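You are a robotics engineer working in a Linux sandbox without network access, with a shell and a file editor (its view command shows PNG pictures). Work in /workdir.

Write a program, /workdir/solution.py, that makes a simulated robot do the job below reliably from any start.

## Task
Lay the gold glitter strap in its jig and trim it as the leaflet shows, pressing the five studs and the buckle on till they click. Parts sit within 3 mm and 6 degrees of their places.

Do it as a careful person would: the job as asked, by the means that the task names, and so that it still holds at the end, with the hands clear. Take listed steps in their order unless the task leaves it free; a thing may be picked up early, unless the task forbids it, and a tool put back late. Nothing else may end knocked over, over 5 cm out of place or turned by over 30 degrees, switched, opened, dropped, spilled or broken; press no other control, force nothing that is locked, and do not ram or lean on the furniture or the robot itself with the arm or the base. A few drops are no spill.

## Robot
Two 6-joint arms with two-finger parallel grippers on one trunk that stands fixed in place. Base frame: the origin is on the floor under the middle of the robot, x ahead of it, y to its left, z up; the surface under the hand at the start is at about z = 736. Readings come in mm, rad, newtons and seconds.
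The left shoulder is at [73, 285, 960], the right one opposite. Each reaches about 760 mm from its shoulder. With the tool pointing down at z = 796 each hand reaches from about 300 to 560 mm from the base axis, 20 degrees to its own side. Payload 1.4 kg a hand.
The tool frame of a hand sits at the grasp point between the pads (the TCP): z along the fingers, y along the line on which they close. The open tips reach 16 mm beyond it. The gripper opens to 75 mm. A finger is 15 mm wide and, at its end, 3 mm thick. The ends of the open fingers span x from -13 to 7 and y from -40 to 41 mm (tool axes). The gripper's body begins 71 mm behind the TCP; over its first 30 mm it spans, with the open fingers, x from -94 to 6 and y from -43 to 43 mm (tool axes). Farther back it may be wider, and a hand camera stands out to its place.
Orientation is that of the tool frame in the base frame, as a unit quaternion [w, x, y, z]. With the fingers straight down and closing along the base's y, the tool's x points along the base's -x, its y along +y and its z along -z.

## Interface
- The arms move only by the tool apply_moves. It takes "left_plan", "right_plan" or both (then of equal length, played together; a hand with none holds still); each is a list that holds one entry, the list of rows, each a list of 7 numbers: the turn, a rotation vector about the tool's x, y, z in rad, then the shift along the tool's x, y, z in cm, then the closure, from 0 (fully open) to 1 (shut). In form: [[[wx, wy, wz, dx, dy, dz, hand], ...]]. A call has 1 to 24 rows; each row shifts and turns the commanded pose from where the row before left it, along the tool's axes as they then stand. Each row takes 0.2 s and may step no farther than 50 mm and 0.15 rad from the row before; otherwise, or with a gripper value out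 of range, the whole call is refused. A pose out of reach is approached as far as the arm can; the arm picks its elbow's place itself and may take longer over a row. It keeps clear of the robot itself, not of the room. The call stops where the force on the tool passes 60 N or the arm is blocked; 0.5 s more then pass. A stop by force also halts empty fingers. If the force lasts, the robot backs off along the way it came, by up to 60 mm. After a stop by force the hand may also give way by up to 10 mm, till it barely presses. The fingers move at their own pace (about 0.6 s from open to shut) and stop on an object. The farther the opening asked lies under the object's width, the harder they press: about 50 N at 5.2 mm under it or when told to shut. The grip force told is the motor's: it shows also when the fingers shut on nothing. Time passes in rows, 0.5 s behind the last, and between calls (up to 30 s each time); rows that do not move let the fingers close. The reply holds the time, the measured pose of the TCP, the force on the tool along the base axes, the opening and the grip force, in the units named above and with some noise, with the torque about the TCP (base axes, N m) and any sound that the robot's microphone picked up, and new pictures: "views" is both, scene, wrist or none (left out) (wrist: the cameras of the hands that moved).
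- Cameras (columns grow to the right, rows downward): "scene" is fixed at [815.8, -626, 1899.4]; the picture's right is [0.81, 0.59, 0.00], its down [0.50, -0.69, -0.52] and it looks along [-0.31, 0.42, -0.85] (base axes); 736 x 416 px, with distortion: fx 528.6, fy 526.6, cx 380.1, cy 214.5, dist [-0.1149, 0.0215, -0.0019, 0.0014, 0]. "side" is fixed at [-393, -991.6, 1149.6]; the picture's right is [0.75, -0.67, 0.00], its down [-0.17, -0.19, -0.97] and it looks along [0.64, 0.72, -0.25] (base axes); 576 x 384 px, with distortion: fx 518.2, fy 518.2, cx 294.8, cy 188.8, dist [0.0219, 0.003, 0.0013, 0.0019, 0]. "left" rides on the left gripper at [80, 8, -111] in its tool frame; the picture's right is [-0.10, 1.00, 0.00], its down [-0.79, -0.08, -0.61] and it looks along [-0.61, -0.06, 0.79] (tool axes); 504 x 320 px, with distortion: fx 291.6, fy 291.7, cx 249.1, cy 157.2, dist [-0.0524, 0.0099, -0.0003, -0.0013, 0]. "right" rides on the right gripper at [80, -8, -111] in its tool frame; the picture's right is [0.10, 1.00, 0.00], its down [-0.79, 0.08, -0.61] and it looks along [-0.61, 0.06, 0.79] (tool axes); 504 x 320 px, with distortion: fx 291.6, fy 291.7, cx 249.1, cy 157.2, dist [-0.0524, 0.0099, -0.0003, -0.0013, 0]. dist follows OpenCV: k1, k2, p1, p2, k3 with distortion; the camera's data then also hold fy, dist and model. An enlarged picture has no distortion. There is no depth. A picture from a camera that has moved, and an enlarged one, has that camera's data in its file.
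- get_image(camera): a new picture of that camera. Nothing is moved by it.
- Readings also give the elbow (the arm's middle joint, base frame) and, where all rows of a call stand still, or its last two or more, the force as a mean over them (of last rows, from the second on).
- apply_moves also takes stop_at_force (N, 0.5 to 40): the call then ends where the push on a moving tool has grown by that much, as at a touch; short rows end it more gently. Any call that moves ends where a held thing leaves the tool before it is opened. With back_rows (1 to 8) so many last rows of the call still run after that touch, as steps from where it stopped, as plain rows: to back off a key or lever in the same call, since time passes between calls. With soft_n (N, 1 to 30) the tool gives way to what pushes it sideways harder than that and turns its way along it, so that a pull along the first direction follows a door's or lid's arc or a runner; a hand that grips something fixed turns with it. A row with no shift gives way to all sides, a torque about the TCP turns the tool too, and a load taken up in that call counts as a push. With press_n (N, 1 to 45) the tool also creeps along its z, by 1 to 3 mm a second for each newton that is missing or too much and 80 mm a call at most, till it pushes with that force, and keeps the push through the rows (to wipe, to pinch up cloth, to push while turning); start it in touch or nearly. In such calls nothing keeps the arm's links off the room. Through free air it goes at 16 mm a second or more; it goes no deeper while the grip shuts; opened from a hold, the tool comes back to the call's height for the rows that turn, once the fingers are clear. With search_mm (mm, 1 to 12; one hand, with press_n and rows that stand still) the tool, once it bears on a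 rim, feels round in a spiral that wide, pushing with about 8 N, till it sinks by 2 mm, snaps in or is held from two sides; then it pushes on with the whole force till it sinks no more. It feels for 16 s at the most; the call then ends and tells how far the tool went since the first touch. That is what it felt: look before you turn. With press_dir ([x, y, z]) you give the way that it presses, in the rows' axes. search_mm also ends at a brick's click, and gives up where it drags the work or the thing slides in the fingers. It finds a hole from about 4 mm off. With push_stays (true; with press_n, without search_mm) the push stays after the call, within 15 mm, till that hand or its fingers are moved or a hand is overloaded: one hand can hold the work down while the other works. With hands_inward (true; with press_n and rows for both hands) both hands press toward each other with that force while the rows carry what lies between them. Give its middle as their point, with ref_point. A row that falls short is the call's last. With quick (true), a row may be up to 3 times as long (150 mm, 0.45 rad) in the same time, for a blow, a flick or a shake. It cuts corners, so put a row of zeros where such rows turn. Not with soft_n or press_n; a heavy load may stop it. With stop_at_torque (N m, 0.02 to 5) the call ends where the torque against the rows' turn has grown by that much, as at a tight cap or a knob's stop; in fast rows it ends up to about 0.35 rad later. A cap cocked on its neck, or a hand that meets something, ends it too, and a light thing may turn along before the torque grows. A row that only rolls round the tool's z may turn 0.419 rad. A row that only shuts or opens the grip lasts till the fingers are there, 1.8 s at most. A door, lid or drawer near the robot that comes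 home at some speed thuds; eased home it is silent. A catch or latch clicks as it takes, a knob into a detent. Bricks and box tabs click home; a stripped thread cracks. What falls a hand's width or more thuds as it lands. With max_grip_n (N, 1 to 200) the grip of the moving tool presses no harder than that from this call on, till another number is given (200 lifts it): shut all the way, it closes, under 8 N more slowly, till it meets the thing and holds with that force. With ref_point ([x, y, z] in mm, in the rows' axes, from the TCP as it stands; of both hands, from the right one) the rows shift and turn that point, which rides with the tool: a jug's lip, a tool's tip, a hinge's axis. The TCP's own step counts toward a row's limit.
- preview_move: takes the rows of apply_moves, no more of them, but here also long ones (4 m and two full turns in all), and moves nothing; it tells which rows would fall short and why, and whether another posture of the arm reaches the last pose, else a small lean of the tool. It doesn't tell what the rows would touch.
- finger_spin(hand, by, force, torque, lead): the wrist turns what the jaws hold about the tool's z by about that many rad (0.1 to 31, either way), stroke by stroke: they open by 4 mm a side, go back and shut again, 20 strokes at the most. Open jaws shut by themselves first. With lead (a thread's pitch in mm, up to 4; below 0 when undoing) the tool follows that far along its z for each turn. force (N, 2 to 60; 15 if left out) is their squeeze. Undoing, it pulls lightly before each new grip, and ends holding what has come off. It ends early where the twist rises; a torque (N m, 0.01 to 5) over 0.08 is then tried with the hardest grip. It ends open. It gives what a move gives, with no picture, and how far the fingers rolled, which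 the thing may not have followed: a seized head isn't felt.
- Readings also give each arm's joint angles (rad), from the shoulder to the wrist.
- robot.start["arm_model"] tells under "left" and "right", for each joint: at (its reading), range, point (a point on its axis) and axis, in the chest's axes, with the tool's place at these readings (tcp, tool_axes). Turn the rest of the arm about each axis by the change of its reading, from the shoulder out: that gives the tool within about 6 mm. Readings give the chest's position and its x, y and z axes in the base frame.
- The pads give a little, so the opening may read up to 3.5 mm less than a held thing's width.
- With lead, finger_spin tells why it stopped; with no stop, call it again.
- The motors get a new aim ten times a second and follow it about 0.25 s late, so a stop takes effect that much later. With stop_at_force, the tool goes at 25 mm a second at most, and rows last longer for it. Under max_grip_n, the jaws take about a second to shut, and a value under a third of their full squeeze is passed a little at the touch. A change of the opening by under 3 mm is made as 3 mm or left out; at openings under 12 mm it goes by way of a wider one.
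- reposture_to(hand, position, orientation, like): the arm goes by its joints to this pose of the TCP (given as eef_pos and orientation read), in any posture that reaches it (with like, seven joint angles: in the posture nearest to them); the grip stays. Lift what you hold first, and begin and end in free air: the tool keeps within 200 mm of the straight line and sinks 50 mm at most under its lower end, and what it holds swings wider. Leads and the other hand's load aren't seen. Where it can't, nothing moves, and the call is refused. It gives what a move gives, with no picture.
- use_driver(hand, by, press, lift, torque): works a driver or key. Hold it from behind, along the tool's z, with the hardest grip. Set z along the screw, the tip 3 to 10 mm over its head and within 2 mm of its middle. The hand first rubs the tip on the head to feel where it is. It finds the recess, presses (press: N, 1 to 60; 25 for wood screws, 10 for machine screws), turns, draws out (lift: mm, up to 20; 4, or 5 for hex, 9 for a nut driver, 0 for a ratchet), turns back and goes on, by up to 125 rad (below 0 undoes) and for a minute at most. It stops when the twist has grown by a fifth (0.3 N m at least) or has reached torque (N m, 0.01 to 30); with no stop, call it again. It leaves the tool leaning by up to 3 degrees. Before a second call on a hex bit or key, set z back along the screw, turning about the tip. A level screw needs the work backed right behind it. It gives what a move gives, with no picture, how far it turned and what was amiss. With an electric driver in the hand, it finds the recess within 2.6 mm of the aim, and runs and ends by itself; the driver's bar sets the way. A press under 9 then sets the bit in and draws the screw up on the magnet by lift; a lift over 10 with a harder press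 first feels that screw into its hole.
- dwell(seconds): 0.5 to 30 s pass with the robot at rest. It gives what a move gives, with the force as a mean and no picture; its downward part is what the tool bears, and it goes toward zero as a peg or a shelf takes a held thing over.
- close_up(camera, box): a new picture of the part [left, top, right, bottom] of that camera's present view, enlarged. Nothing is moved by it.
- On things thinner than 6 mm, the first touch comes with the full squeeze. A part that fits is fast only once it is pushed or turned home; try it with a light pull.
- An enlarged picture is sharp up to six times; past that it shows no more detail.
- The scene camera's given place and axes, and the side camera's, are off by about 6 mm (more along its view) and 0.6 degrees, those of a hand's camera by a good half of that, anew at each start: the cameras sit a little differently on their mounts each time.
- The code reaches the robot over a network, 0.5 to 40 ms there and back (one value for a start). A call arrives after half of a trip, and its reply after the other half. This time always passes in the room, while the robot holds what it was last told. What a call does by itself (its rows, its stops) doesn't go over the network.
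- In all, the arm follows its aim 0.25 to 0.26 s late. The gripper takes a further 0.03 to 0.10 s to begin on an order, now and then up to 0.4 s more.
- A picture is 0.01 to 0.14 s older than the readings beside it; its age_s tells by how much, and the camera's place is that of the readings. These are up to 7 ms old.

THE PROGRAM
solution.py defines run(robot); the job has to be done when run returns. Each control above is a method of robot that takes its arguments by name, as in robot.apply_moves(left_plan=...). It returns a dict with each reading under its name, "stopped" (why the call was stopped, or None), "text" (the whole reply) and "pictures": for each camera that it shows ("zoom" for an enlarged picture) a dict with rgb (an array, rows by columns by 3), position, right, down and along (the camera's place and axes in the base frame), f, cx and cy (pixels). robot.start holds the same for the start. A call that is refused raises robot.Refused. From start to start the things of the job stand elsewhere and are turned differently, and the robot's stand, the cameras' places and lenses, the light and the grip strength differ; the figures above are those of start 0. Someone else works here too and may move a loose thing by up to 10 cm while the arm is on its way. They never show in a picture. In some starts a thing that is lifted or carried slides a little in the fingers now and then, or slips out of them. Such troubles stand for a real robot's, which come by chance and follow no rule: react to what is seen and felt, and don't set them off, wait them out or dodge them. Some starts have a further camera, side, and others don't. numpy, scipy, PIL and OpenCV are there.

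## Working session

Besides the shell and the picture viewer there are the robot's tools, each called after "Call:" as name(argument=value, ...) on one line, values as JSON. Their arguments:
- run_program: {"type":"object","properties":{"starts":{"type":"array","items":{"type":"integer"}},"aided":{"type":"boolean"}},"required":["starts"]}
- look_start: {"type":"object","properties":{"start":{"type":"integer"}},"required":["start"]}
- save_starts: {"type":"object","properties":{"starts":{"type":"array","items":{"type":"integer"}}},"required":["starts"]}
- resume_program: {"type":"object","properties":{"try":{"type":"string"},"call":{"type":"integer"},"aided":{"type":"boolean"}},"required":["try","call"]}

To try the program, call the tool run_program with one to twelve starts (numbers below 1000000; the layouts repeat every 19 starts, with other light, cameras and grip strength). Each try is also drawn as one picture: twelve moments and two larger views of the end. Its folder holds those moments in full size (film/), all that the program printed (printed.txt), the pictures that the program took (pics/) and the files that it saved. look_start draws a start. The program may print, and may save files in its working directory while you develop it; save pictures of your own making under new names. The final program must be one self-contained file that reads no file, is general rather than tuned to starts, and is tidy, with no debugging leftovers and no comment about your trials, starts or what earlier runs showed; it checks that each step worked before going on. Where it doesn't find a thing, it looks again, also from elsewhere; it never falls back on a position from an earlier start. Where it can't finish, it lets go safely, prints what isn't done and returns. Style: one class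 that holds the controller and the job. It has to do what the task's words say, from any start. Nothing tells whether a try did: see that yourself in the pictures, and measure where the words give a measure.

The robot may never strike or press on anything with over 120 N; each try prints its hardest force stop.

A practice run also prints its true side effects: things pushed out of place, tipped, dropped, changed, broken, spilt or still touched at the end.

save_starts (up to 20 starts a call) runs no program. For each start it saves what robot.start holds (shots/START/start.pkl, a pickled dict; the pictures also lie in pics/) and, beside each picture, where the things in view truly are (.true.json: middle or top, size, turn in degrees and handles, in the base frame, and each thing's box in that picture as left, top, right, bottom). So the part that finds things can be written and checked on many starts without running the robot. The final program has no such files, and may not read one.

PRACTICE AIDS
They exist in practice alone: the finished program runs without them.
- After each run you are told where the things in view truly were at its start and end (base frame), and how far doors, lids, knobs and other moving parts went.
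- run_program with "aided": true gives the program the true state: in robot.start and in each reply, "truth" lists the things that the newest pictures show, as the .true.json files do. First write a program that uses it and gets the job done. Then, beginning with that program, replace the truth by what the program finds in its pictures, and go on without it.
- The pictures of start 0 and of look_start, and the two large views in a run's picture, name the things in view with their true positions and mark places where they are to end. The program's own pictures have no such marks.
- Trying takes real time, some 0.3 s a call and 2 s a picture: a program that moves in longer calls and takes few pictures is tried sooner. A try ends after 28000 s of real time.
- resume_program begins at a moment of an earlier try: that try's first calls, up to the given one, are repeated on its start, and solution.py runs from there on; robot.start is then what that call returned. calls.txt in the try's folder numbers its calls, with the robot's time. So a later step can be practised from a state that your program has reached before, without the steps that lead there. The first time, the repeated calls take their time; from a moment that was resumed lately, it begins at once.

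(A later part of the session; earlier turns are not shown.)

```bash
cd /workdir && cat src/a_head.py src/b_shapes.py src/c_vision.py
```

```text
"""Lay the glitter strap in its jig and trim it as the leaflet shows.

Lengths are in mm, angles in rad, forces in N. A pose is a 4 x 4 matrix in the base frame.
"""
import re
from contextlib import suppress
from itertools import islice, product
from types import SimpleNamespace as Record

import cv2
import numpy as np
from numpy.linalg import inv, norm
from scipy import ndimage
from scipy.optimize import least_squares
from scipy.spatial import ConvexHull
from scipy.spatial.transform import Rotation

DEG = np.pi / 180
UP = np.array([0.0, 0.0, 1.0])
GOOD_FIT = 0.22                                  # share of a shape's outline that has to lie on edges
PLAN_PIXEL = 0.7                                 # size of a pixel in a plan of the table

# The work at its nominal size; one measured factor scales all of it.
BED = 22.0                                       # top of the jig's bed
STRAP_TOP, SHORT_TOP, TALL_TOP = 4.0, 11.0, 27.5  # top of the strap, its short posts, its tall post
POSTS = np.array([(14, 0), (-26, 0), (54, 0), (-50, 0), (78, 0), (-88, -11), (-88, 11)], float)

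# The robot. Joints: swing, shoulder, elbow, wrist pitch, wrist sway, roll.
JOINT_LOW = np.array([-1.8, -1.53, 0.28, -1.53, -1.53, -2.05])
JOINT_HIGH = np.array([1.8, 2.05, 3.04, 1.53, 1.53, 2.05])
JOINT_SPARE = np.array([0.2, 0.25, 0.22, 0.05, 0.53, 0.07])  # what a planned pose leaves of the range
JOINT_EASE = np.array([0.1, 0.1, 0.5, 0.15, 0.6, 0.2])  # with less than this left besides, a joint works worse
JOINT_STIFFNESS = np.array([80e3, 80e3, 80e3, 10e3, 10e3, 10e3])  # N mm per rad
UPPER_ARM, FOREARM, FOREARM_RISE = 264.0, np.hypot(245, 60), np.arctan2(60, 245)
WRIST_DROP, WRIST_IN_TOOL = 74.0, np.array([-44.0, 0.0, -166.3])
FINGERS_DOWN = np.diag([-1.0, 1.0, -1.0])
FINGER_FRONT = 7.0
OPEN = 75.0
BETWEEN_TIPS = np.array([0.0, 0.0, 10.0])
TUCKED = np.array([(0, 0.3, 1.6, 1.0, 0, 0), (0, -0.15, 2.1, 1.2, 0, 0)])  # the arm drawn up, and drawn in
LIFT_LEAD = np.array([0, -0.017, -0.009, 0.007, 0, 0])  # what the joints' friction takes from a lift
BODY = [((-100, 170), (-455, 455), (790, 885)), ((0, 125), (255, 345), (885, 1030)),
        ((0, 125), (-345, -255), (885, 1030))]   # the robot's plate and the feet of its arms
LIFT = 45.0                                      # height from which the hand comes down on a thing
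TABLE = 739.0                                    # rough height of the table, till it is measured
TABLE_TOP = (-460, -220), (420, 300)             # the part of it that is searched, in the jig's frame
FINGER = ((16, -8, 2.8), (-5, -23, 6.5), (-58, -94, 31), (-72, -94, 31))  # z, back, thickness


# ---------------------------------------------------------------- poses

def pose(place=(0, 0, 0), turn=(0, 0, 0)):
    """The pose with this place and rotation vector."""
    out = np.eye(4)
    out[:3, :3] = cv2.Rodrigues(np.array(turn, float))[0]
    out[:3, 3] = place
    return out


def apply(frame, points):
    return np.asarray(points, float) @ frame[:3, :3].T + frame[:3, 3]


def nudged(frame, twist):
    """The pose shifted by twist[:3] and turned about its own place by twist[3:]."""
    out = pose(frame[:3, 3] + twist[:3], twist[3:6])
    out[:3, :3] = out[:3, :3] @ frame[:3, :3]
    return out


def twist_between(first, second):
    """The twist that nudges the first pose into the second."""
    turn = Rotation.from_matrix(second[:3, :3] @ first[:3, :3].T).as_rotvec()
    return np.r_[second[:3, 3] - first[:3, 3], turn]


def raised(frame, height):
    return pose(height * UP) @ frame


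def heading(frame):
    return np.arctan2(frame[1, 0], frame[0, 0])


def lean(frame):
    return np.arccos(np.clip(frame[2, 2], -1, 1))


def unit(vectors):
    return vectors / np.maximum(norm(vectors, axis=-1, keepdims=True), 1e-12)


# ---------------------------------------------------------------- shapes of the things

def circle(radius, z, at=(0, 0), count=24):
    angle = np.arange(count) * 2 * np.pi / count
    return np.c_[at[0] + radius * np.cos(angle), at[1] + radius * np.sin(angle), np.full(count, z)]


def lathe(profile, at=(0, 0), count=24):
    """Corners of a round body with this (radius, height) profile."""
    return np.vstack([circle(radius, z, at, count) for radius, z in profile])


def block(xs, ys, zs, bevel=0.0):
    corners = np.array(list(product(xs, ys, zs)), float)
    inward = -bevel * np.sign(corners - corners.mean(0))
    return np.vstack([corners + inward * (1 - axis) for axis in np.eye(3)])


def solids_of(clouds):
    """The face planes of the convex hulls of some point clouds."""
    planes = [np.unique(ConvexHull(cloud).equations.round(5), axis=0) for cloud in clouds]
    return Record(planes=np.vstack(planes), first=np.cumsum([0] + [len(p) for p in planes[:-1]]))


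def outside(solids, points):
    """About how far each point lies outside the nearest solid."""
    heights = points @ solids.planes[:, :3].T + solids.planes[:, 3]
    return np.maximum.reduceat(heights, solids.first, axis=1).min(1)


def hidden(solids, points, eye):
    """Whether a solid stands between each point and the eye."""
    heights = points @ solids.planes[:, :3].T + solids.planes[:, 3] + 0.05
    slopes = (eye - points) @ solids.planes[:, :3].T + 1e-9
    crossing = -heights / slopes
    enters = np.maximum.reduceat(np.where(slopes < 0, crossing, 0), solids.first, axis=1)
    leaves = np.minimum.reduceat(np.where(slopes > 0, crossing, 1), solids.first, axis=1)
    return (np.maximum(enters, 0) < np.minimum(leaves, 1)).any(1)


def edge_samples(start, end, normals, drawn, spacing):
    """Rows of place, direction, the two face normals, 'always shows' and length, along an edge."""
    length = norm(end - start)
    count = max(1, round(length / spacing))
    return [np.r_[start + (end - start) * (i + 0.5) / count, (end - start) / length, *normals,
                  drawn, length / count] for i in range(count)]


def make_shape(bodies, lines=(), spacing=1.0, creases=False):
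    """A thing as a camera sees it: the outlines of its bodies, and closed lines on its top.

    Each body is a list of convex point clouds that are fused.
    """
    rows = []
    for body in bodies:
        for index, cloud in enumerate(body):
            hull = ConvexHull(cloud)
            normals, found = hull.equations[:, :3], []
            for face, neighbours in enumerate(hull.neighbors):
                for corner, other in enumerate(neighbours):
                    if face < other and normals[face] @ normals[other] < 0.9999:
                        ends = cloud[np.delete(hull.simplices[face], corner)]
                        drawn = creases and normals[face] @ normals[other] < 0.85
                        found += edge_samples(*ends, normals[[face, other]], drawn, spacing)
            found = np.array(found)
            if len(body) > 1:
                found = found[outside(solids_of(body[:index] + body[index + 1:]), found[:, :3]) > 0.02]
            rows += list(found)
    for line in lines:
        for ends in zip(line, np.roll(line, 1, axis=0)):
            rows += edge_samples(*ends, (UP, UP), 1, spacing)
    rows = np.array(rows)
    clouds = [cloud for body in bodies for cloud in body]
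    return Record(points=rows[:, :3], along=rows[:, 3:6], faces=rows[:, 6:12].reshape(-1, 2, 3),
                  drawn=rows[:, 12] > 0, length=rows[:, 13], solids=solids_of(clouds), clouds=clouds)


def joined(shape, others, covers):
    """A shape together with others, each given with its place on it, and with clouds that only hide."""
    pieces = [(shape, 0)] + others
    clouds = [cloud + place for piece, place in pieces for cloud in piece.clouds] + covers
    edges = {key: np.concatenate([vars(piece)[key] for piece, _ in pieces])
             for key in ("along", "faces", "drawn", "length")}
    return Record(points=np.vstack([piece.points + place for piece, place in pieces]), solids=solids_of(clouds),
                  clouds=clouds, **edges)


def jig_shape():
    """The jig: origin under its middle, x from the blue stop toward the strap's round end."""
    pins = [(x, side * y) for x, y in ((-108, 25), (66, 25), (109, 18.1)) for side in (-1, 1)]
    clouds = [block((-135, 135), (-40, 40), (0, 10), 1.1), block((-116, 111.7), (-14.6, 14.6), (10, BED)),
              block((-128, -116), (-24, 24), (10, 26), 1.0)]
    clouds += [block((side * 135, side * 156.5), (-11.8, 11.8), (0, 2.3)) for side in (-1, 1)]
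    clouds += [lathe([(4, 10), (4, 24), (2, 26)], at, 16) for at in pins]
    return make_shape([[cloud] for cloud in clouds], spacing=2)


def rest_shape():
    """The wooden rest beside the jig: a bar between two cross pieces."""
    clouds = [block((-30, 30), (y - 6, y + 6), (0, 16)) for y in (-70, 70)]
    return make_shape([[cloud] for cloud in clouds + [block((-8, 8), (-64, 64), (0, 6))]], spacing=3)


def leaflet_shape():
    """The leaning leaflet on its foot plate: origin under the middle of its lower edge."""
    board = apply(pose(turn=(-30 * DEG, 0, 0)), block((-210, 210), (-3, 0), (0, 304)))
    return make_shape([[board], [block((-210, 210), (0, 190), (0, 3))]], spacing=6)


def strap_shape():
    """The strap with its posts and their dark washers: origin under its middle."""
    angle = np.linspace(-90, 90, 11) * DEG
    rim = np.r_[np.c_[84.8 + 30 * np.cos(angle), 20 * np.sin(angle)], [(-115, 20), (-115, -20)]]
    clouds = [np.array([(x * (1 - inset / 115), y * (1 - inset / 20), z)
                        for x, y in rim for z, inset in ((0, 0), (3, 0), (STRAP_TOP, 1))])]
    clouds += [lathe([(2.5, STRAP_TOP), (2.5, top - 1.5), (1.55, top)], at, 12)
               for at, top in zip(POSTS, [TALL_TOP] + [SHORT_TOP] * 6)]
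    washers = [circle(5.07, STRAP_TOP + 0.08, at) for at in POSTS]
    return make_shape([[cloud] for cloud in clouds], washers + [post[-12:] for post in clouds[1:]], 1.5)


def ring_shape(radius):
    petal = 0.362 * radius
    profile = [(petal - 1.6, 0), (petal, 1.5), (petal, 6.3), (petal - 1.6, 8)]
    petals = [lathe(profile, at[:2], 20) for at in circle(radius - petal, 0, count=6)]
    return make_shape([petals + [lathe([(0.6 * radius, 0), (0.6 * radius, 8)])]],
                      [circle(4.7, 8)], creases=True)


def stud_shape(head):
    return make_shape([[lathe([(7.5, 0), (7.5, 8)], count=36)], [lathe(head)]], spacing=0.7, creases=True)


def buckle_shape():
    rim = [lathe([(5, 0), (6, 1), (6, 6.95), (5, 8)], at, 16) for at in product((-11, 11), (-17, 17))]
    slot = np.array([(4.5, -18, 8), (13, -18, 8), (13, 18, 8), (4.5, 18, 8)])
    holes = [circle(4, 8, (0, y)) for y in (-11, 11)]
    return make_shape([[np.vstack(rim)]], holes + [slot, slot * (-1, 1, 1)], creases=True)


def finger_clouds(gap, levels=FINGER):
    """The two fingers at this opening, as convex slices in the tool frame."""
    return [np.array([(x, side * (gap / 2 + y), z) for z, back, thick in pair
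                      for x in (back, FINGER_FRONT) for y in (0.3, thick)])
            for side in (-1, 1) for pair in zip(levels, levels[1:])]


def hand_balls(gap):
    """Centres and radii of balls that stand for the hand, in the tool frame."""
    levels, balls = np.array(FINGER, float)[::-1], []
    for z in (16, 13, 9, 4, -2, -10, -20, -35, -58):
        back, thick = (np.interp(z, levels[:, 0], levels[:, column]) for column in (1, 2))
        balls += [(x, side * (gap + thick) / 2, z, thick / 2)
                  for x in np.linspace(back + thick / 2, FINGER_FRONT - thick / 2, 5) for side in (-1, 1)]
    balls += [(x, y, z, 22) for x, y, z in product((-78, -44, -10), (-30, 0, 30), (-88, -125))]
    balls += [(85, 0, -120, 36), (40, 0, -125, 25), (-44, 0, -170, 50), (-44, 0, -235, 55)]
    return np.array(balls)[:, :3], np.array(balls)[:, 3]


def clearance(clouds, centres, radii, enough, floor=True):
    """How far each set of balls keeps from these convex clouds and from the table, up to enough."""
    room = np.minimum(centres[..., 2] - radii + (6 if floor else np.inf), enough)
    radii = np.broadcast_to(radii, room.shape)
    low, high = centres - (radii + enough)[..., None], centres + (radii + enough)[..., None]
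    lowest, highest = low.reshape(-1, 3).min(0), high.reshape(-1, 3).max(0)
    for cloud in clouds:
        if (highest > cloud.min(0)).all() and (lowest < cloud.max(0)).all():
            near = ((high > cloud.min(0)) & (low < cloud.max(0))).all(-1)
            if near.any():
                room[near] = np.minimum(room[near], outside(solids_of([cloud]), centres[near]) - radii[near])
    return room.min(-1)


# ---------------------------------------------------------------- fitting shapes to pictures

def tones_of(rgb):
    """The logarithms of the colours, with their hue stressed over their lightness."""
    tones = np.log(rgb.astype(np.float32) + 30)
    return 3 * tones - 2 * tones.mean(2, keepdims=True)


def make_view(picture, camera):
    """An undistorted picture with the pose of its camera."""
    rgb = picture["rgb"]
    return Record(rgb=rgb, camera=camera, f=picture["f"], middle=np.array([picture["cx"], picture["cy"]]),
                  size=np.array(rgb.shape[1::-1]), tones=tones_of(rgb), cover=np.zeros(rgb.shape[:2], np.uint8))


def camera_of(picture):
    axes = np.array([picture["right"], picture["down"], picture["along"]]).T
    return pose(picture["position"], Rotation.from_matrix(axes).as_rotvec())


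def project(view, points):
    seen = apply(inv(view.camera), points)
    return view.middle + view.f * seen[..., :2] / np.maximum(seen[..., 2:], 1)


def on_level(view, pixels, z):
    """Where the rays through these pixels meet the height z."""
    flat = (np.asarray(pixels, float) - view.middle) / view.f
    rays = np.concatenate([flat, np.ones_like(flat[..., :1])], -1) @ view.camera[:3, :3].T
    return view.camera[:3, 3] + rays * (z - view.camera[2, 3]) / np.minimum(rays[..., 2:], -1e-3)


def sample(image, pixels):
    pixels = np.clip(pixels, -9, 9999).astype(np.float32)
    return cv2.remap(image, pixels[..., 0], pixels[..., 1], cv2.INTER_LINEAR, None, cv2.BORDER_REPLICATE)


def plan_view(views, low, high, pixel):
    """The table between two corners, put together from views of one place as if seen straight down."""
    eye = views[0].camera[:3, 3]
    xs, ys = np.arange(low[0], high[0], pixel), np.arange(high[1], low[1], -pixel)
    ground = np.dstack([*np.meshgrid(xs, ys), np.zeros((len(ys), len(xs)))])
    rgb, cover = np.zeros(ground.shape, np.uint8), np.ones(ground.shape[:2], np.uint8)
    for view in views:
        pixels = project(view, ground)
        shown = in_sight(view, pixels, 1)
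        rgb[shown], cover[shown] = sample(view.rgb, pixels)[shown], 0
    plan = make_view(dict(rgb=rgb, f=eye[2] / pixel, cx=(eye[0] - xs[0]) / pixel, cy=(ys[0] - eye[1]) / pixel),
                     pose(eye, (np.pi, 0, 0)))
    plan.cover = cover
    return plan


def in_sight(view, pixels, border=3):
    """Whether pixels lie in the picture and aren't covered by the fingers or what they hold."""
    nearest = np.clip(pixels, border, view.size - 1 - border)
    index = nearest.round().astype(int)
    return (nearest == pixels).all(-1) & (view.cover[index[..., 1], index[..., 0]] == 0)


def cover(view, clouds, margin):
    """Mark what these convex point clouds hide in a view, and a margin round it."""
    for cloud in clouds:
        rim = cv2.convexHull(np.clip(project(view, cloud), -3e4, 3e4).astype(np.int32))
        width = 2 * margin * view.f / norm(cloud - view.camera[:3, 3], axis=1).mean()
        cv2.fillConvexPoly(view.cover, rim, 1)
        cv2.polylines(view.cover, [rim], True, 1, int(width) + 1)


def outline(view, shape, frame, scale, most=500):
    """The edge points of a shape that show in a view, with their pixels and normals."""
    eye = apply(inv(frame), view.camera[:3, 3]) / scale
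    facing = np.einsum("nkj,nj->nk", shape.faces, eye - shape.points) > 0
    index = np.flatnonzero((facing[:, 0] != facing[:, 1]) | (shape.drawn & facing[:, 0]))
    whole = shape.length[index].sum()
    index = index[in_sight(view, project(view, apply(frame, scale * shape.points[index])))]
    share = shape.length[index].sum() / whole
    index = index[::len(index) // most + 1]
    if len(index):
        index = index[~hidden(shape.solids, shape.points[index], eye)]
    points = scale * shape.points[index]
    pixels = project(view, apply(frame, points))
    along = unit(project(view, apply(frame, points + 0.01 * shape.along[index])) - pixels)
    weight = np.sqrt(shape.length[index])
    sector = (np.angle(along @ (1, 1j)) * 12 / np.pi).round().astype(int) % 12
    crowd = ndimage.convolve1d(np.bincount(sector, weight, 12), (0.5, 1, 0.5), mode="wrap")
    weight = weight / (0.3 + crowd[sector] / (crowd.mean() + 1e-9))  # long edges mustn't outvote the rest
    return Record(points=points, pixels=pixels, along=along, across=along[:, ::-1] * (1, -1),
                  weight=weight, share=share)


def edge_field(view, shrink):
    """The direction of the edge at each pixel of the shrunk picture, as a doubled angle."""
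    tones = cv2.GaussianBlur(view.tones, (0, 0), max(1.0, 0.7 * shrink))
    grid = np.dstack(np.meshgrid(*[np.arange(0, side, shrink) for side in view.size]))
    down, right = np.gradient(sample(tones, grid), axis=(0, 1))
    slope = right + 1j * down
    field = (slope ** 2).sum(2) / ((np.abs(slope) ** 2).sum(2) + 0.05 ** 2)
    return (field * in_sight(view, grid, 0)).astype(np.complex64)


def search(view, shape, guesses, scale, reach, grain):
    """Slide each guessed pose across the view, by up to reach; the poses, best first."""
    distance = norm(guesses[0][:3, 3] - view.camera[:3, 3])
    per_mm = view.f / max(apply(inv(view.camera), guesses[0][:3, 3])[2], 0.6 * distance)
    shrink = max(1.0, grain * per_mm)
    span = int(np.ceil(reach * per_mm / shrink))
    windows = np.lib.stride_tricks.sliding_window_view(
        np.pad(edge_field(view, shrink), span + 1), (2 * span + 1,) * 2)
    found = []
    for guess in guesses:
        edge = outline(view, shape, guess, scale, 250)
        if len(edge.points) < 15:
            continue
        cells = (edge.pixels / shrink).round().astype(int) + 1
        wanted = np.conj(edge.across @ (1, 1j)) ** 2 * edge.weight / edge.weight.sum()
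        scores = np.tensordot(wanted.astype(np.complex64), windows[cells[:, 1], cells[:, 0]], 1).real
        shift = (np.array(np.unravel_index(scores.argmax(), scores.shape))[::-1] - span) * shrink
        depth = np.median(apply(inv(view.camera) @ guess, edge.points)[:, 2])
        found.append((scores.max(), pose(view.camera[:3, :2] @ shift * depth / view.f) @ guess))
    return [frame for _, frame in sorted(found, key=lambda entry: -entry[0])]


def nearest_edges(view, edge, span):
    """For each outline point, the offset of the likeliest edge across it, and how clear that is."""
    steps = np.arange(-span - 2, span + 3)
    lines = edge.pixels[:, None] + steps[:, None] * edge.across[:, None]
    strips = [sample(view.tones, lines + k * edge.along[:, None]) for k in range(-3, 4)]
    slope = norm(ndimage.gaussian_filter1d(np.mean(strips, 0), 1.0, axis=1, order=1), axis=2)
    askew = norm(ndimage.gaussian_filter1d(sum(strips[4:]) - sum(strips[:3]), 1.0, axis=1), axis=2) / 12
    before, here, after = slope[:, 1:-3], slope[:, 2:-2], slope[:, 3:-1]
    clear = here ** 2 / (here ** 2 + (3 * askew[:, 2:-2]) ** 2 + 0.03 ** 2) * (here >= before) * (here > after)
    best = (clear * np.sqrt(here) * np.exp(-(steps[2:-2] / span) ** 2)).argmax(1)
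    before, here, after, clear = (a[np.arange(len(best)), best] for a in (before, here, after, clear))
    return best - span + np.clip(0.5 * (after - before) / (2 * here - before - after + 1e-9), -1, 1), clear


def refine(views, shape, frame, scale, prior, spread, grain):
    """Fit a pose to the edges in the views; it is held to the prior within spread (mm, rad)."""
    fit = Record(frame=frame, quality=0.0, share=0.0, doubt=np.diag(np.square(spread)))
    stiffness = np.diag(1 / np.square(spread))
    for width in grain * np.array([3, 3, 2, 2, 1.4, 1, 1, 0.7, 0.7]):
        normal, pull = stiffness.copy(), stiffness @ twist_between(frame, prior)
        met = total = share = 0
        for view in views:
            edge = outline(view, shape, frame, scale)
            if len(edge.points) < 15:
                continue
            points = apply(frame, edge.points)
            depth = apply(inv(view.camera), points)[:, 2]
            span = max(2, round(width * view.f / np.median(depth)))
            offset, clear = nearest_edges(view, edge, span)
            sideways = ((edge.pixels - view.middle) * edge.across).sum(1)
            shift = np.c_[view.f * edge.across, -sideways] / depth[:, None] @ view.camera[:3, :3].T
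            rows = np.c_[shift, np.cross(points - frame[:3, 3], shift)]
            weight = edge.weight * clear / (1 + (offset / (0.45 * span)) ** 2) ** 2
            normal += 0.3 * rows.T @ (rows * weight[:, None])
            pull += 0.3 * rows.T @ (weight * offset)
            met, total, share = met + weight.sum(), total + edge.weight.sum(), share + edge.share
        if not total:
            break
        frame = nudged(frame, np.linalg.solve(normal, pull))
        fit = Record(frame=frame, quality=met / total, share=share, doubt=inv(normal))
    return fit


def locate(views, shape, guesses, scale, reach, spread, grain, tries=3):
    """The best fit of a shape near any of the guessed poses."""
    found = search(views[0], shape, guesses, scale, reach, grain)[:tries] + guesses[:1]
    fits = [refine(views, shape, frame, scale, frame, spread, grain) for frame in found]
    return max(fits, key=lambda fit: fit.quality)
```

```bash
cd /workdir && cat src/d_find.py src/e_arm.py src/f_kinds.py
```

```text
# ---------------------------------------------------------------- finding things

def level_poses(places, yaws):
    return [pose(place, yaw * DEG * UP) for place in places for yaw in yaws]


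def tints(plan):
    """Lightness, redness and yellowness of each pixel, counted from those of the table."""
    red, green, blue = np.log(cv2.blur(plan.rgb, (3, 3)).astype(np.float32) + 30).transpose(2, 0, 1)
    tint = np.dstack([(red + green + blue) / 3, red - green, green - blue])
    table = (plan.cover == 0) & (np.abs(tint[..., 1] + 0.08) < 0.12) & (np.abs(tint[..., 2] - 0.16) < 0.15)
    return tint - np.median(tint[table if table.any() else ~table][::7], 0)


def roughness(plan, size):
    """How strongly the lightness changes within about so many pixels."""
    grey = cv2.GaussianBlur(plan.tones.mean(2), (0, 0), 0.7)
    return np.abs(grey - cv2.medianBlur(grey, 5)) if size < 3 else np.abs(grey - cv2.blur(grey, (size, size)))


def has_tint(tint, kind):
    return ((tint > kind.tint[:, 0]) & (tint < kind.tint[:, 1])).all(-1)


def peaks(image, size, count):
    """The pixels of the highest local maxima of an image that is smoothed over this size."""
    small = cv2.GaussianBlur(cv2.blur(image.astype(np.float32), (3, 3))[::3, ::3], (0, 0), size / 3)
    rows, columns = np.nonzero((small == ndimage.maximum_filter(small, int(size) | 3))
                               & (small > max(0.03, 0.15 * small.max())))
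    return 3 * np.c_[columns, rows][np.argsort(-small[rows, columns])[:count]]


def spot_jig(plan):
    """The fits of the jig, at its nominal size, with its stop on any blue patch."""
    red, green, blue = plan.rgb.astype(float).transpose(2, 0, 1)
    eye, shape, fits = plan.camera[:3, 3], jig_shape(), []
    for pixel in peaks((blue > 1.5 * red) & (blue > 1.15 * green) & (blue > 50), 6, 400):
        stop = on_level(plan, pixel, BED)
        ring = sample(plan.rgb, project(plan, stop + circle(50, -12, count=72))[None])[0].astype(float)
        if (ring[:, 0] > 1.25 * ring[:, 2]).mean() < 0.06 or (ring[:, 1] > ring[:, 2]).mean() < 0.6:
            continue  # neither the wooden plate nor the table lies round it
        guesses = level_poses([eye + (stop - eye) * depth for depth in (1, 0.95, 1.05)], range(0, 360, 2))
        fits.append(locate([plan], shape, [guess @ pose((122, 0, -BED)) for guess in guesses], 1, 10,
                           (40, 40, 40, 0.002, 0.002, 0.1), 2, 4))
    return fits


def spot_leaflet(plan):
    """The solids of the leaflet that stands behind the jig."""
    shape, dab = leaflet_shape(), cv2.getStructuringElement(cv2.MORPH_ELLIPSE, (25, 25))
    unprinted = Record(**{**vars(plan), "tones": tones_of(cv2.morphologyEx(plan.rgb, cv2.MORPH_CLOSE, dab))})
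    guesses = level_poses(product(range(-160, 161, 40), (115, 150, 185), [0]), range(-12, 13, 2))
    fits = {size: locate([unprinted, plan], shape, guesses, size, 25, (50, 50, 0.5, 0.005, 0.002, 0.1), 3, 5)
            for size in np.linspace(0.93, 1.08, 6)}
    size = max(fits, key=lambda size: fits[size].quality)
    return [apply(fits[size].frame, size * cloud) for cloud in shape.clouds]


def spot_rest(plan):
    """The solids of the rest that stands beyond the jig's stop."""
    shape = rest_shape()
    fit = locate([plan], shape, [pose((-245, 0, 0))], 1, 40, (50, 50, 0.5, 0.002, 0.002, 0.02), 2.5)
    return [apply(fit.frame, cloud) for cloud in shape.clouds]


def spot_strap(plan, kind, scale):
    """The fits of the strap to the largest patches of gold glitter."""
    glitter = has_tint(tints(plan), kind) * (plan.cover == 0) * np.minimum(roughness(plan, 1), 0.02)
    glitter = cv2.GaussianBlur(glitter, (0, 0), 7 / PLAN_PIXEL)
    patches = ndimage.label(glitter > 0.6 * glitter.max())[0]
    fits = []
    for label in 1 + np.argsort(-np.bincount(patches.ravel())[1:])[:2]:
        pixels = np.argwhere(patches == label)[:, ::-1]
        if len(pixels) * PLAN_PIXEL ** 2 < 1200:
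            continue
        axis = np.linalg.eigh(np.cov(pixels.T))[1][:, -1]
        unseen = np.clip(230 * scale - np.ptp(pixels @ axis) * PLAN_PIXEL, 0, 120)
        ends = pixels.mean(0) + np.outer((-115, 115), axis) / PLAN_PIXEL
        for square_end, round_end in (ends, ends[::-1]):
            guesses = []
            for heights in ((6, 6), (20, 20), (6, 20), (20, 6), (6, 38), (38, 6)):
                first, last = map(on_level, (plan, plan), (square_end, round_end), heights)
                x, y, z = unit(last - first)
                guesses += [pose((first + last) / 2, (np.arctan2(y, x) + yaw * DEG) * UP) @ pose(turn=(0, -z, 0))
                            @ pose(turn=(roll * DEG, 0, 0)) @ pose(-STRAP_TOP * UP)
                            for yaw in (0, -1.5, 1.5, -3, 3) for roll in (0, -17, 17, -34, 34)]
            fits.append(locate([plan], kind.shape, guesses, scale, 15 + unseen / 2,
                               (20, 20, 10, 0.2, 0.08, 0.1), 1.6, 6))
    return fits


def spot_small(plan, kind, scale, levels):
    """The fits of a ring, stud or buckle to the patches that have its colour."""
    tinted = has_tint(tints(plan), kind) & (plan.cover == 0)
    edges = cv2.blur(roughness(plan, 9), (7, 7)) > 0.025
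    fits = []
    for pixel in peaks(tinted & edges, 0.6 * kind.radius / PLAN_PIXEL, 8):
        places = [on_level(plan, pixel, scale * level + 9) - 9 * UP for level in levels]
        places = places[:1] + [place for place in places[1:] if (np.abs(place[:2]) < (150, 50)).all()]
        fit = locate([plan], kind.shape, level_poses(places, np.arange(0, 360 / kind.symmetry, 10)), scale,
                     kind.radius, (9, 9, 3, 0.03, 0.03, 0.3), 0.9)
        fit.quality *= tinted_share(plan, tinted, kind, fit.frame, scale) ** 0.5 * min(1, 1.5 * fit.share)
        fits.append(fit)
    return fits


def tinted_share(view, tinted, kind, frame, scale):
    """The share of a part's top that has its colour."""
    return sample(tinted.astype(np.float32), project(view, apply(frame, scale * kind.skin))[None]).mean()


# ---------------------------------------------------------------- the arms

def tool_at(side, joints):
    """The tool's pose for one set of joint angles or many."""
    swing, shoulder, elbow, pitch, sway, roll = joints.T
    slope, dip = shoulder + elbow - FOREARM_RISE, shoulder + elbow + pitch - np.pi
    out = 20 + UPPER_ARM * np.sin(shoulder) + FOREARM * np.sin(slope) - WRIST_DROP * np.sin(dip)
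    up = UPPER_ARM * np.cos(shoulder) + FOREARM * np.cos(slope) - WRIST_DROP * np.cos(dip)
    wrist = np.stack([60 + out * np.cos(swing), side * 300 + out * np.sin(swing), 960 + up], -1)
    turn = Rotation.from_rotvec(swing[..., None] * UP) * Rotation.from_euler("YXZ", np.stack([dip, sway, roll], -1))
    tools = np.tile(np.eye(4), (*swing.shape, 1, 1))
    tools[..., :3, :3] = turn.as_matrix() @ FINGERS_DOWN
    tools[..., :3, 3] = wrist - tools[..., :3, :3] @ WRIST_IN_TOOL
    return tools


def joints_at(side, tools):
    """The joint angles for one tool pose or many; out of reach, the elbow is straight."""
    wrist = tools[..., :3, :3] @ WRIST_IN_TOOL + tools[..., :3, 3] - (60, side * 300, 960)
    swing = np.arctan2(wrist[..., 1], wrist[..., 0])
    turn = Rotation.from_rotvec(-swing[..., None] * UP) * Rotation.from_matrix(tools[..., :3, :3] @ FINGERS_DOWN)
    dip, sway, roll = turn.as_euler("YXZ").T
    out = np.hypot(wrist[..., 0], wrist[..., 1]) - 20 + WRIST_DROP * np.sin(dip)
    up = wrist[..., 2] + WRIST_DROP * np.cos(dip)
    bend = np.arccos(np.clip((out ** 2 + up ** 2 - UPPER_ARM ** 2 - FOREARM ** 2) / (2 * UPPER_ARM * FOREARM), -1, 1))
    shoulder = np.arctan2(out, up) - np.arctan2(FOREARM * np.sin(bend), UPPER_ARM + FOREARM * np.cos(bend))
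    elbow = bend + FOREARM_RISE
    return np.stack([swing, shoulder, elbow, dip + np.pi - shoulder - elbow, sway, roll], -1)


def effort(side, joints, aim):
    """How far an aim lies ahead of the joints, as a share of what the robot allows."""
    ahead = norm((tool_at(side, aim) - tool_at(side, joints))[..., :3, 3], axis=-1)
    return np.maximum(ahead / 192, np.abs(aim - joints).max(-1) / 0.47)


def hand_pose(place, yaw, tilt=0.0):
    """Fingers down and closing across the heading yaw, their tips swung out along it by tilt."""
    out = pose(place, yaw * UP) @ pose(turn=(0, -tilt, 0))
    out[:3, :3] = out[:3, :3] @ FINGERS_DOWN
    return out


def park_pose(side):
    return hand_pose((200, side * 540, 980), side)


# ---------------------------------------------------------------- the kinds of parts

def make_kind(shape, radius, symmetry, widths, tint, skin, grip_at=(0, 0, 2.3)):
    """A kind of part. widths: its width between the jaws for each yaw of the hand, in degrees."""
    return Record(shape=shape, radius=radius, symmetry=symmetry, widths=widths, tint=np.array(tint),
                  skin=skin, grip_at=np.array(grip_at, float), round=symmetry > 6, height=shape.points[:, 2].max())


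def make_parts():
    """The parts in the leaflet's order, with their seats and how far they slide down into them."""
    def ring(radius, tint):
        return make_kind(ring_shape(radius), radius, 6, {0: 1.84 * radius}, tint, circle(0.6 * radius, 8))

    def stud(head, tint):
        return make_kind(stud_shape(head), 7.5, 36, {0: 15}, tint, circle(4.5, 11.5))

    jewel = [(7, 8), (6.47, 10.45), (3.94, 13)]
    bead = [(7.2 * np.cos(angle), 8 + 5 * np.sin(angle)) for angle in np.linspace(0, 1.4, 6)]
    strap = make_kind(strap_shape(), 115, 1, dict.fromkeys(range(0, 360, 10), 5),
                      [(-0.8, 0.7), (0.02, 0.4), (0.05, 2)], None, (*POSTS[0], 10))
    white = ring(23, [(0.05, 2), (-0.06, 0.18), (-0.32, -0.02)])
    pink = ring(16, [(-0.15, 2), (0.17, 0.65), (-0.55, -0.08)])
    yellow = stud(bead, [(-0.5, 2), (-0.02, 0.3), (0.3, 3)])
    teal = stud(jewel, [(-0.9, 0.4), (-3, -0.25), (-0.4, 0.15)])
    red = stud(jewel, [(-1.1, -0.08), (0.55, 3), (-0.6, 0.1)])
    buckle = make_kind(buckle_shape(), 26, 2, {0: 46, 90: 34}, [(-0.4, 2), (-0.06, 0.2), (-0.32, -0.02)],
                       np.array(list(product((-14.5, 14.5), range(-15, 16, 5), [8]))))
    steps = [("strap", strap, (0.3, 0, BED), 0, 5.5, 100),
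             ("large white ring", white, (*POSTS[0], STRAP_TOP), 0, 23, 0),
             ("small pink ring", pink, (*POSTS[0], STRAP_TOP + 8), 30, 15, 0),
             ("yellow stud", yellow, (*POSTS[0], STRAP_TOP + 16), 0, 7.4, 0),
             ("first teal stud", teal, (*POSTS[1], STRAP_TOP), 0, 7, 0),
             ("second teal stud", teal, (*POSTS[2], STRAP_TOP), 0, 7, 0),
             ("first red stud", red, (*POSTS[3], STRAP_TOP), 0, 7, 0),
             ("second red stud", red, (*POSTS[4], STRAP_TOP), 0, 7, 0),
             ("buckle", buckle, (*POSTS[5:].mean(0), STRAP_TOP), 0, 7, 11)]
    return [Record(step=step, name=name, kind=kind, place=np.array(place, float), yaw=yaw * DEG, slide=slide,
                   span=span, clicks=step > 2, frame=np.eye(4), halt=None, halts=0, turns=0, troubles=0,
                   lost=True, seated=False, clicked=False, checked=False)
            for step, (name, kind, place, yaw, slide, span) in enumerate(steps)]


def grips_on(kind, scale):
    """The ways to hold a part: the tool's poses in the part's frame, one for each turn that looks alike."""
    tools, widths, costs = [], [], []
    for (yaw, width), tilt, shift in product(kind.widths.items(), (0, -10, -20, 10, 20, 30, 40),
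                                             (0, -4, 4) if kind.round else (0,)):
        on_pad = np.array([-0.5 + 0.12 * tilt + shift, 0, 16])
        lowest = np.array([FINGER_FRONT if tilt > 0 else FINGER[0][1], 0, 16])
        tool = hand_pose((0, 0, 0), 0, tilt * DEG)
        tool[:3, 3] = -apply(tool, on_pad)[0], 0, -apply(tool, lowest)[2]
        tools.append(pose(scale * kind.grip_at, yaw * DEG * UP) @ like_turns(kind) @ tool)
        widths.append(scale * width)
        costs.append(abs(shift) / 4)
    return Record(tools=np.array(tools), widths=np.array(widths), costs=np.array(costs))


def like_turns(kind):
    return np.array(level_poses([(0, 0, 0)], np.arange(kind.symmetry) * 360 / kind.symmetry))
```

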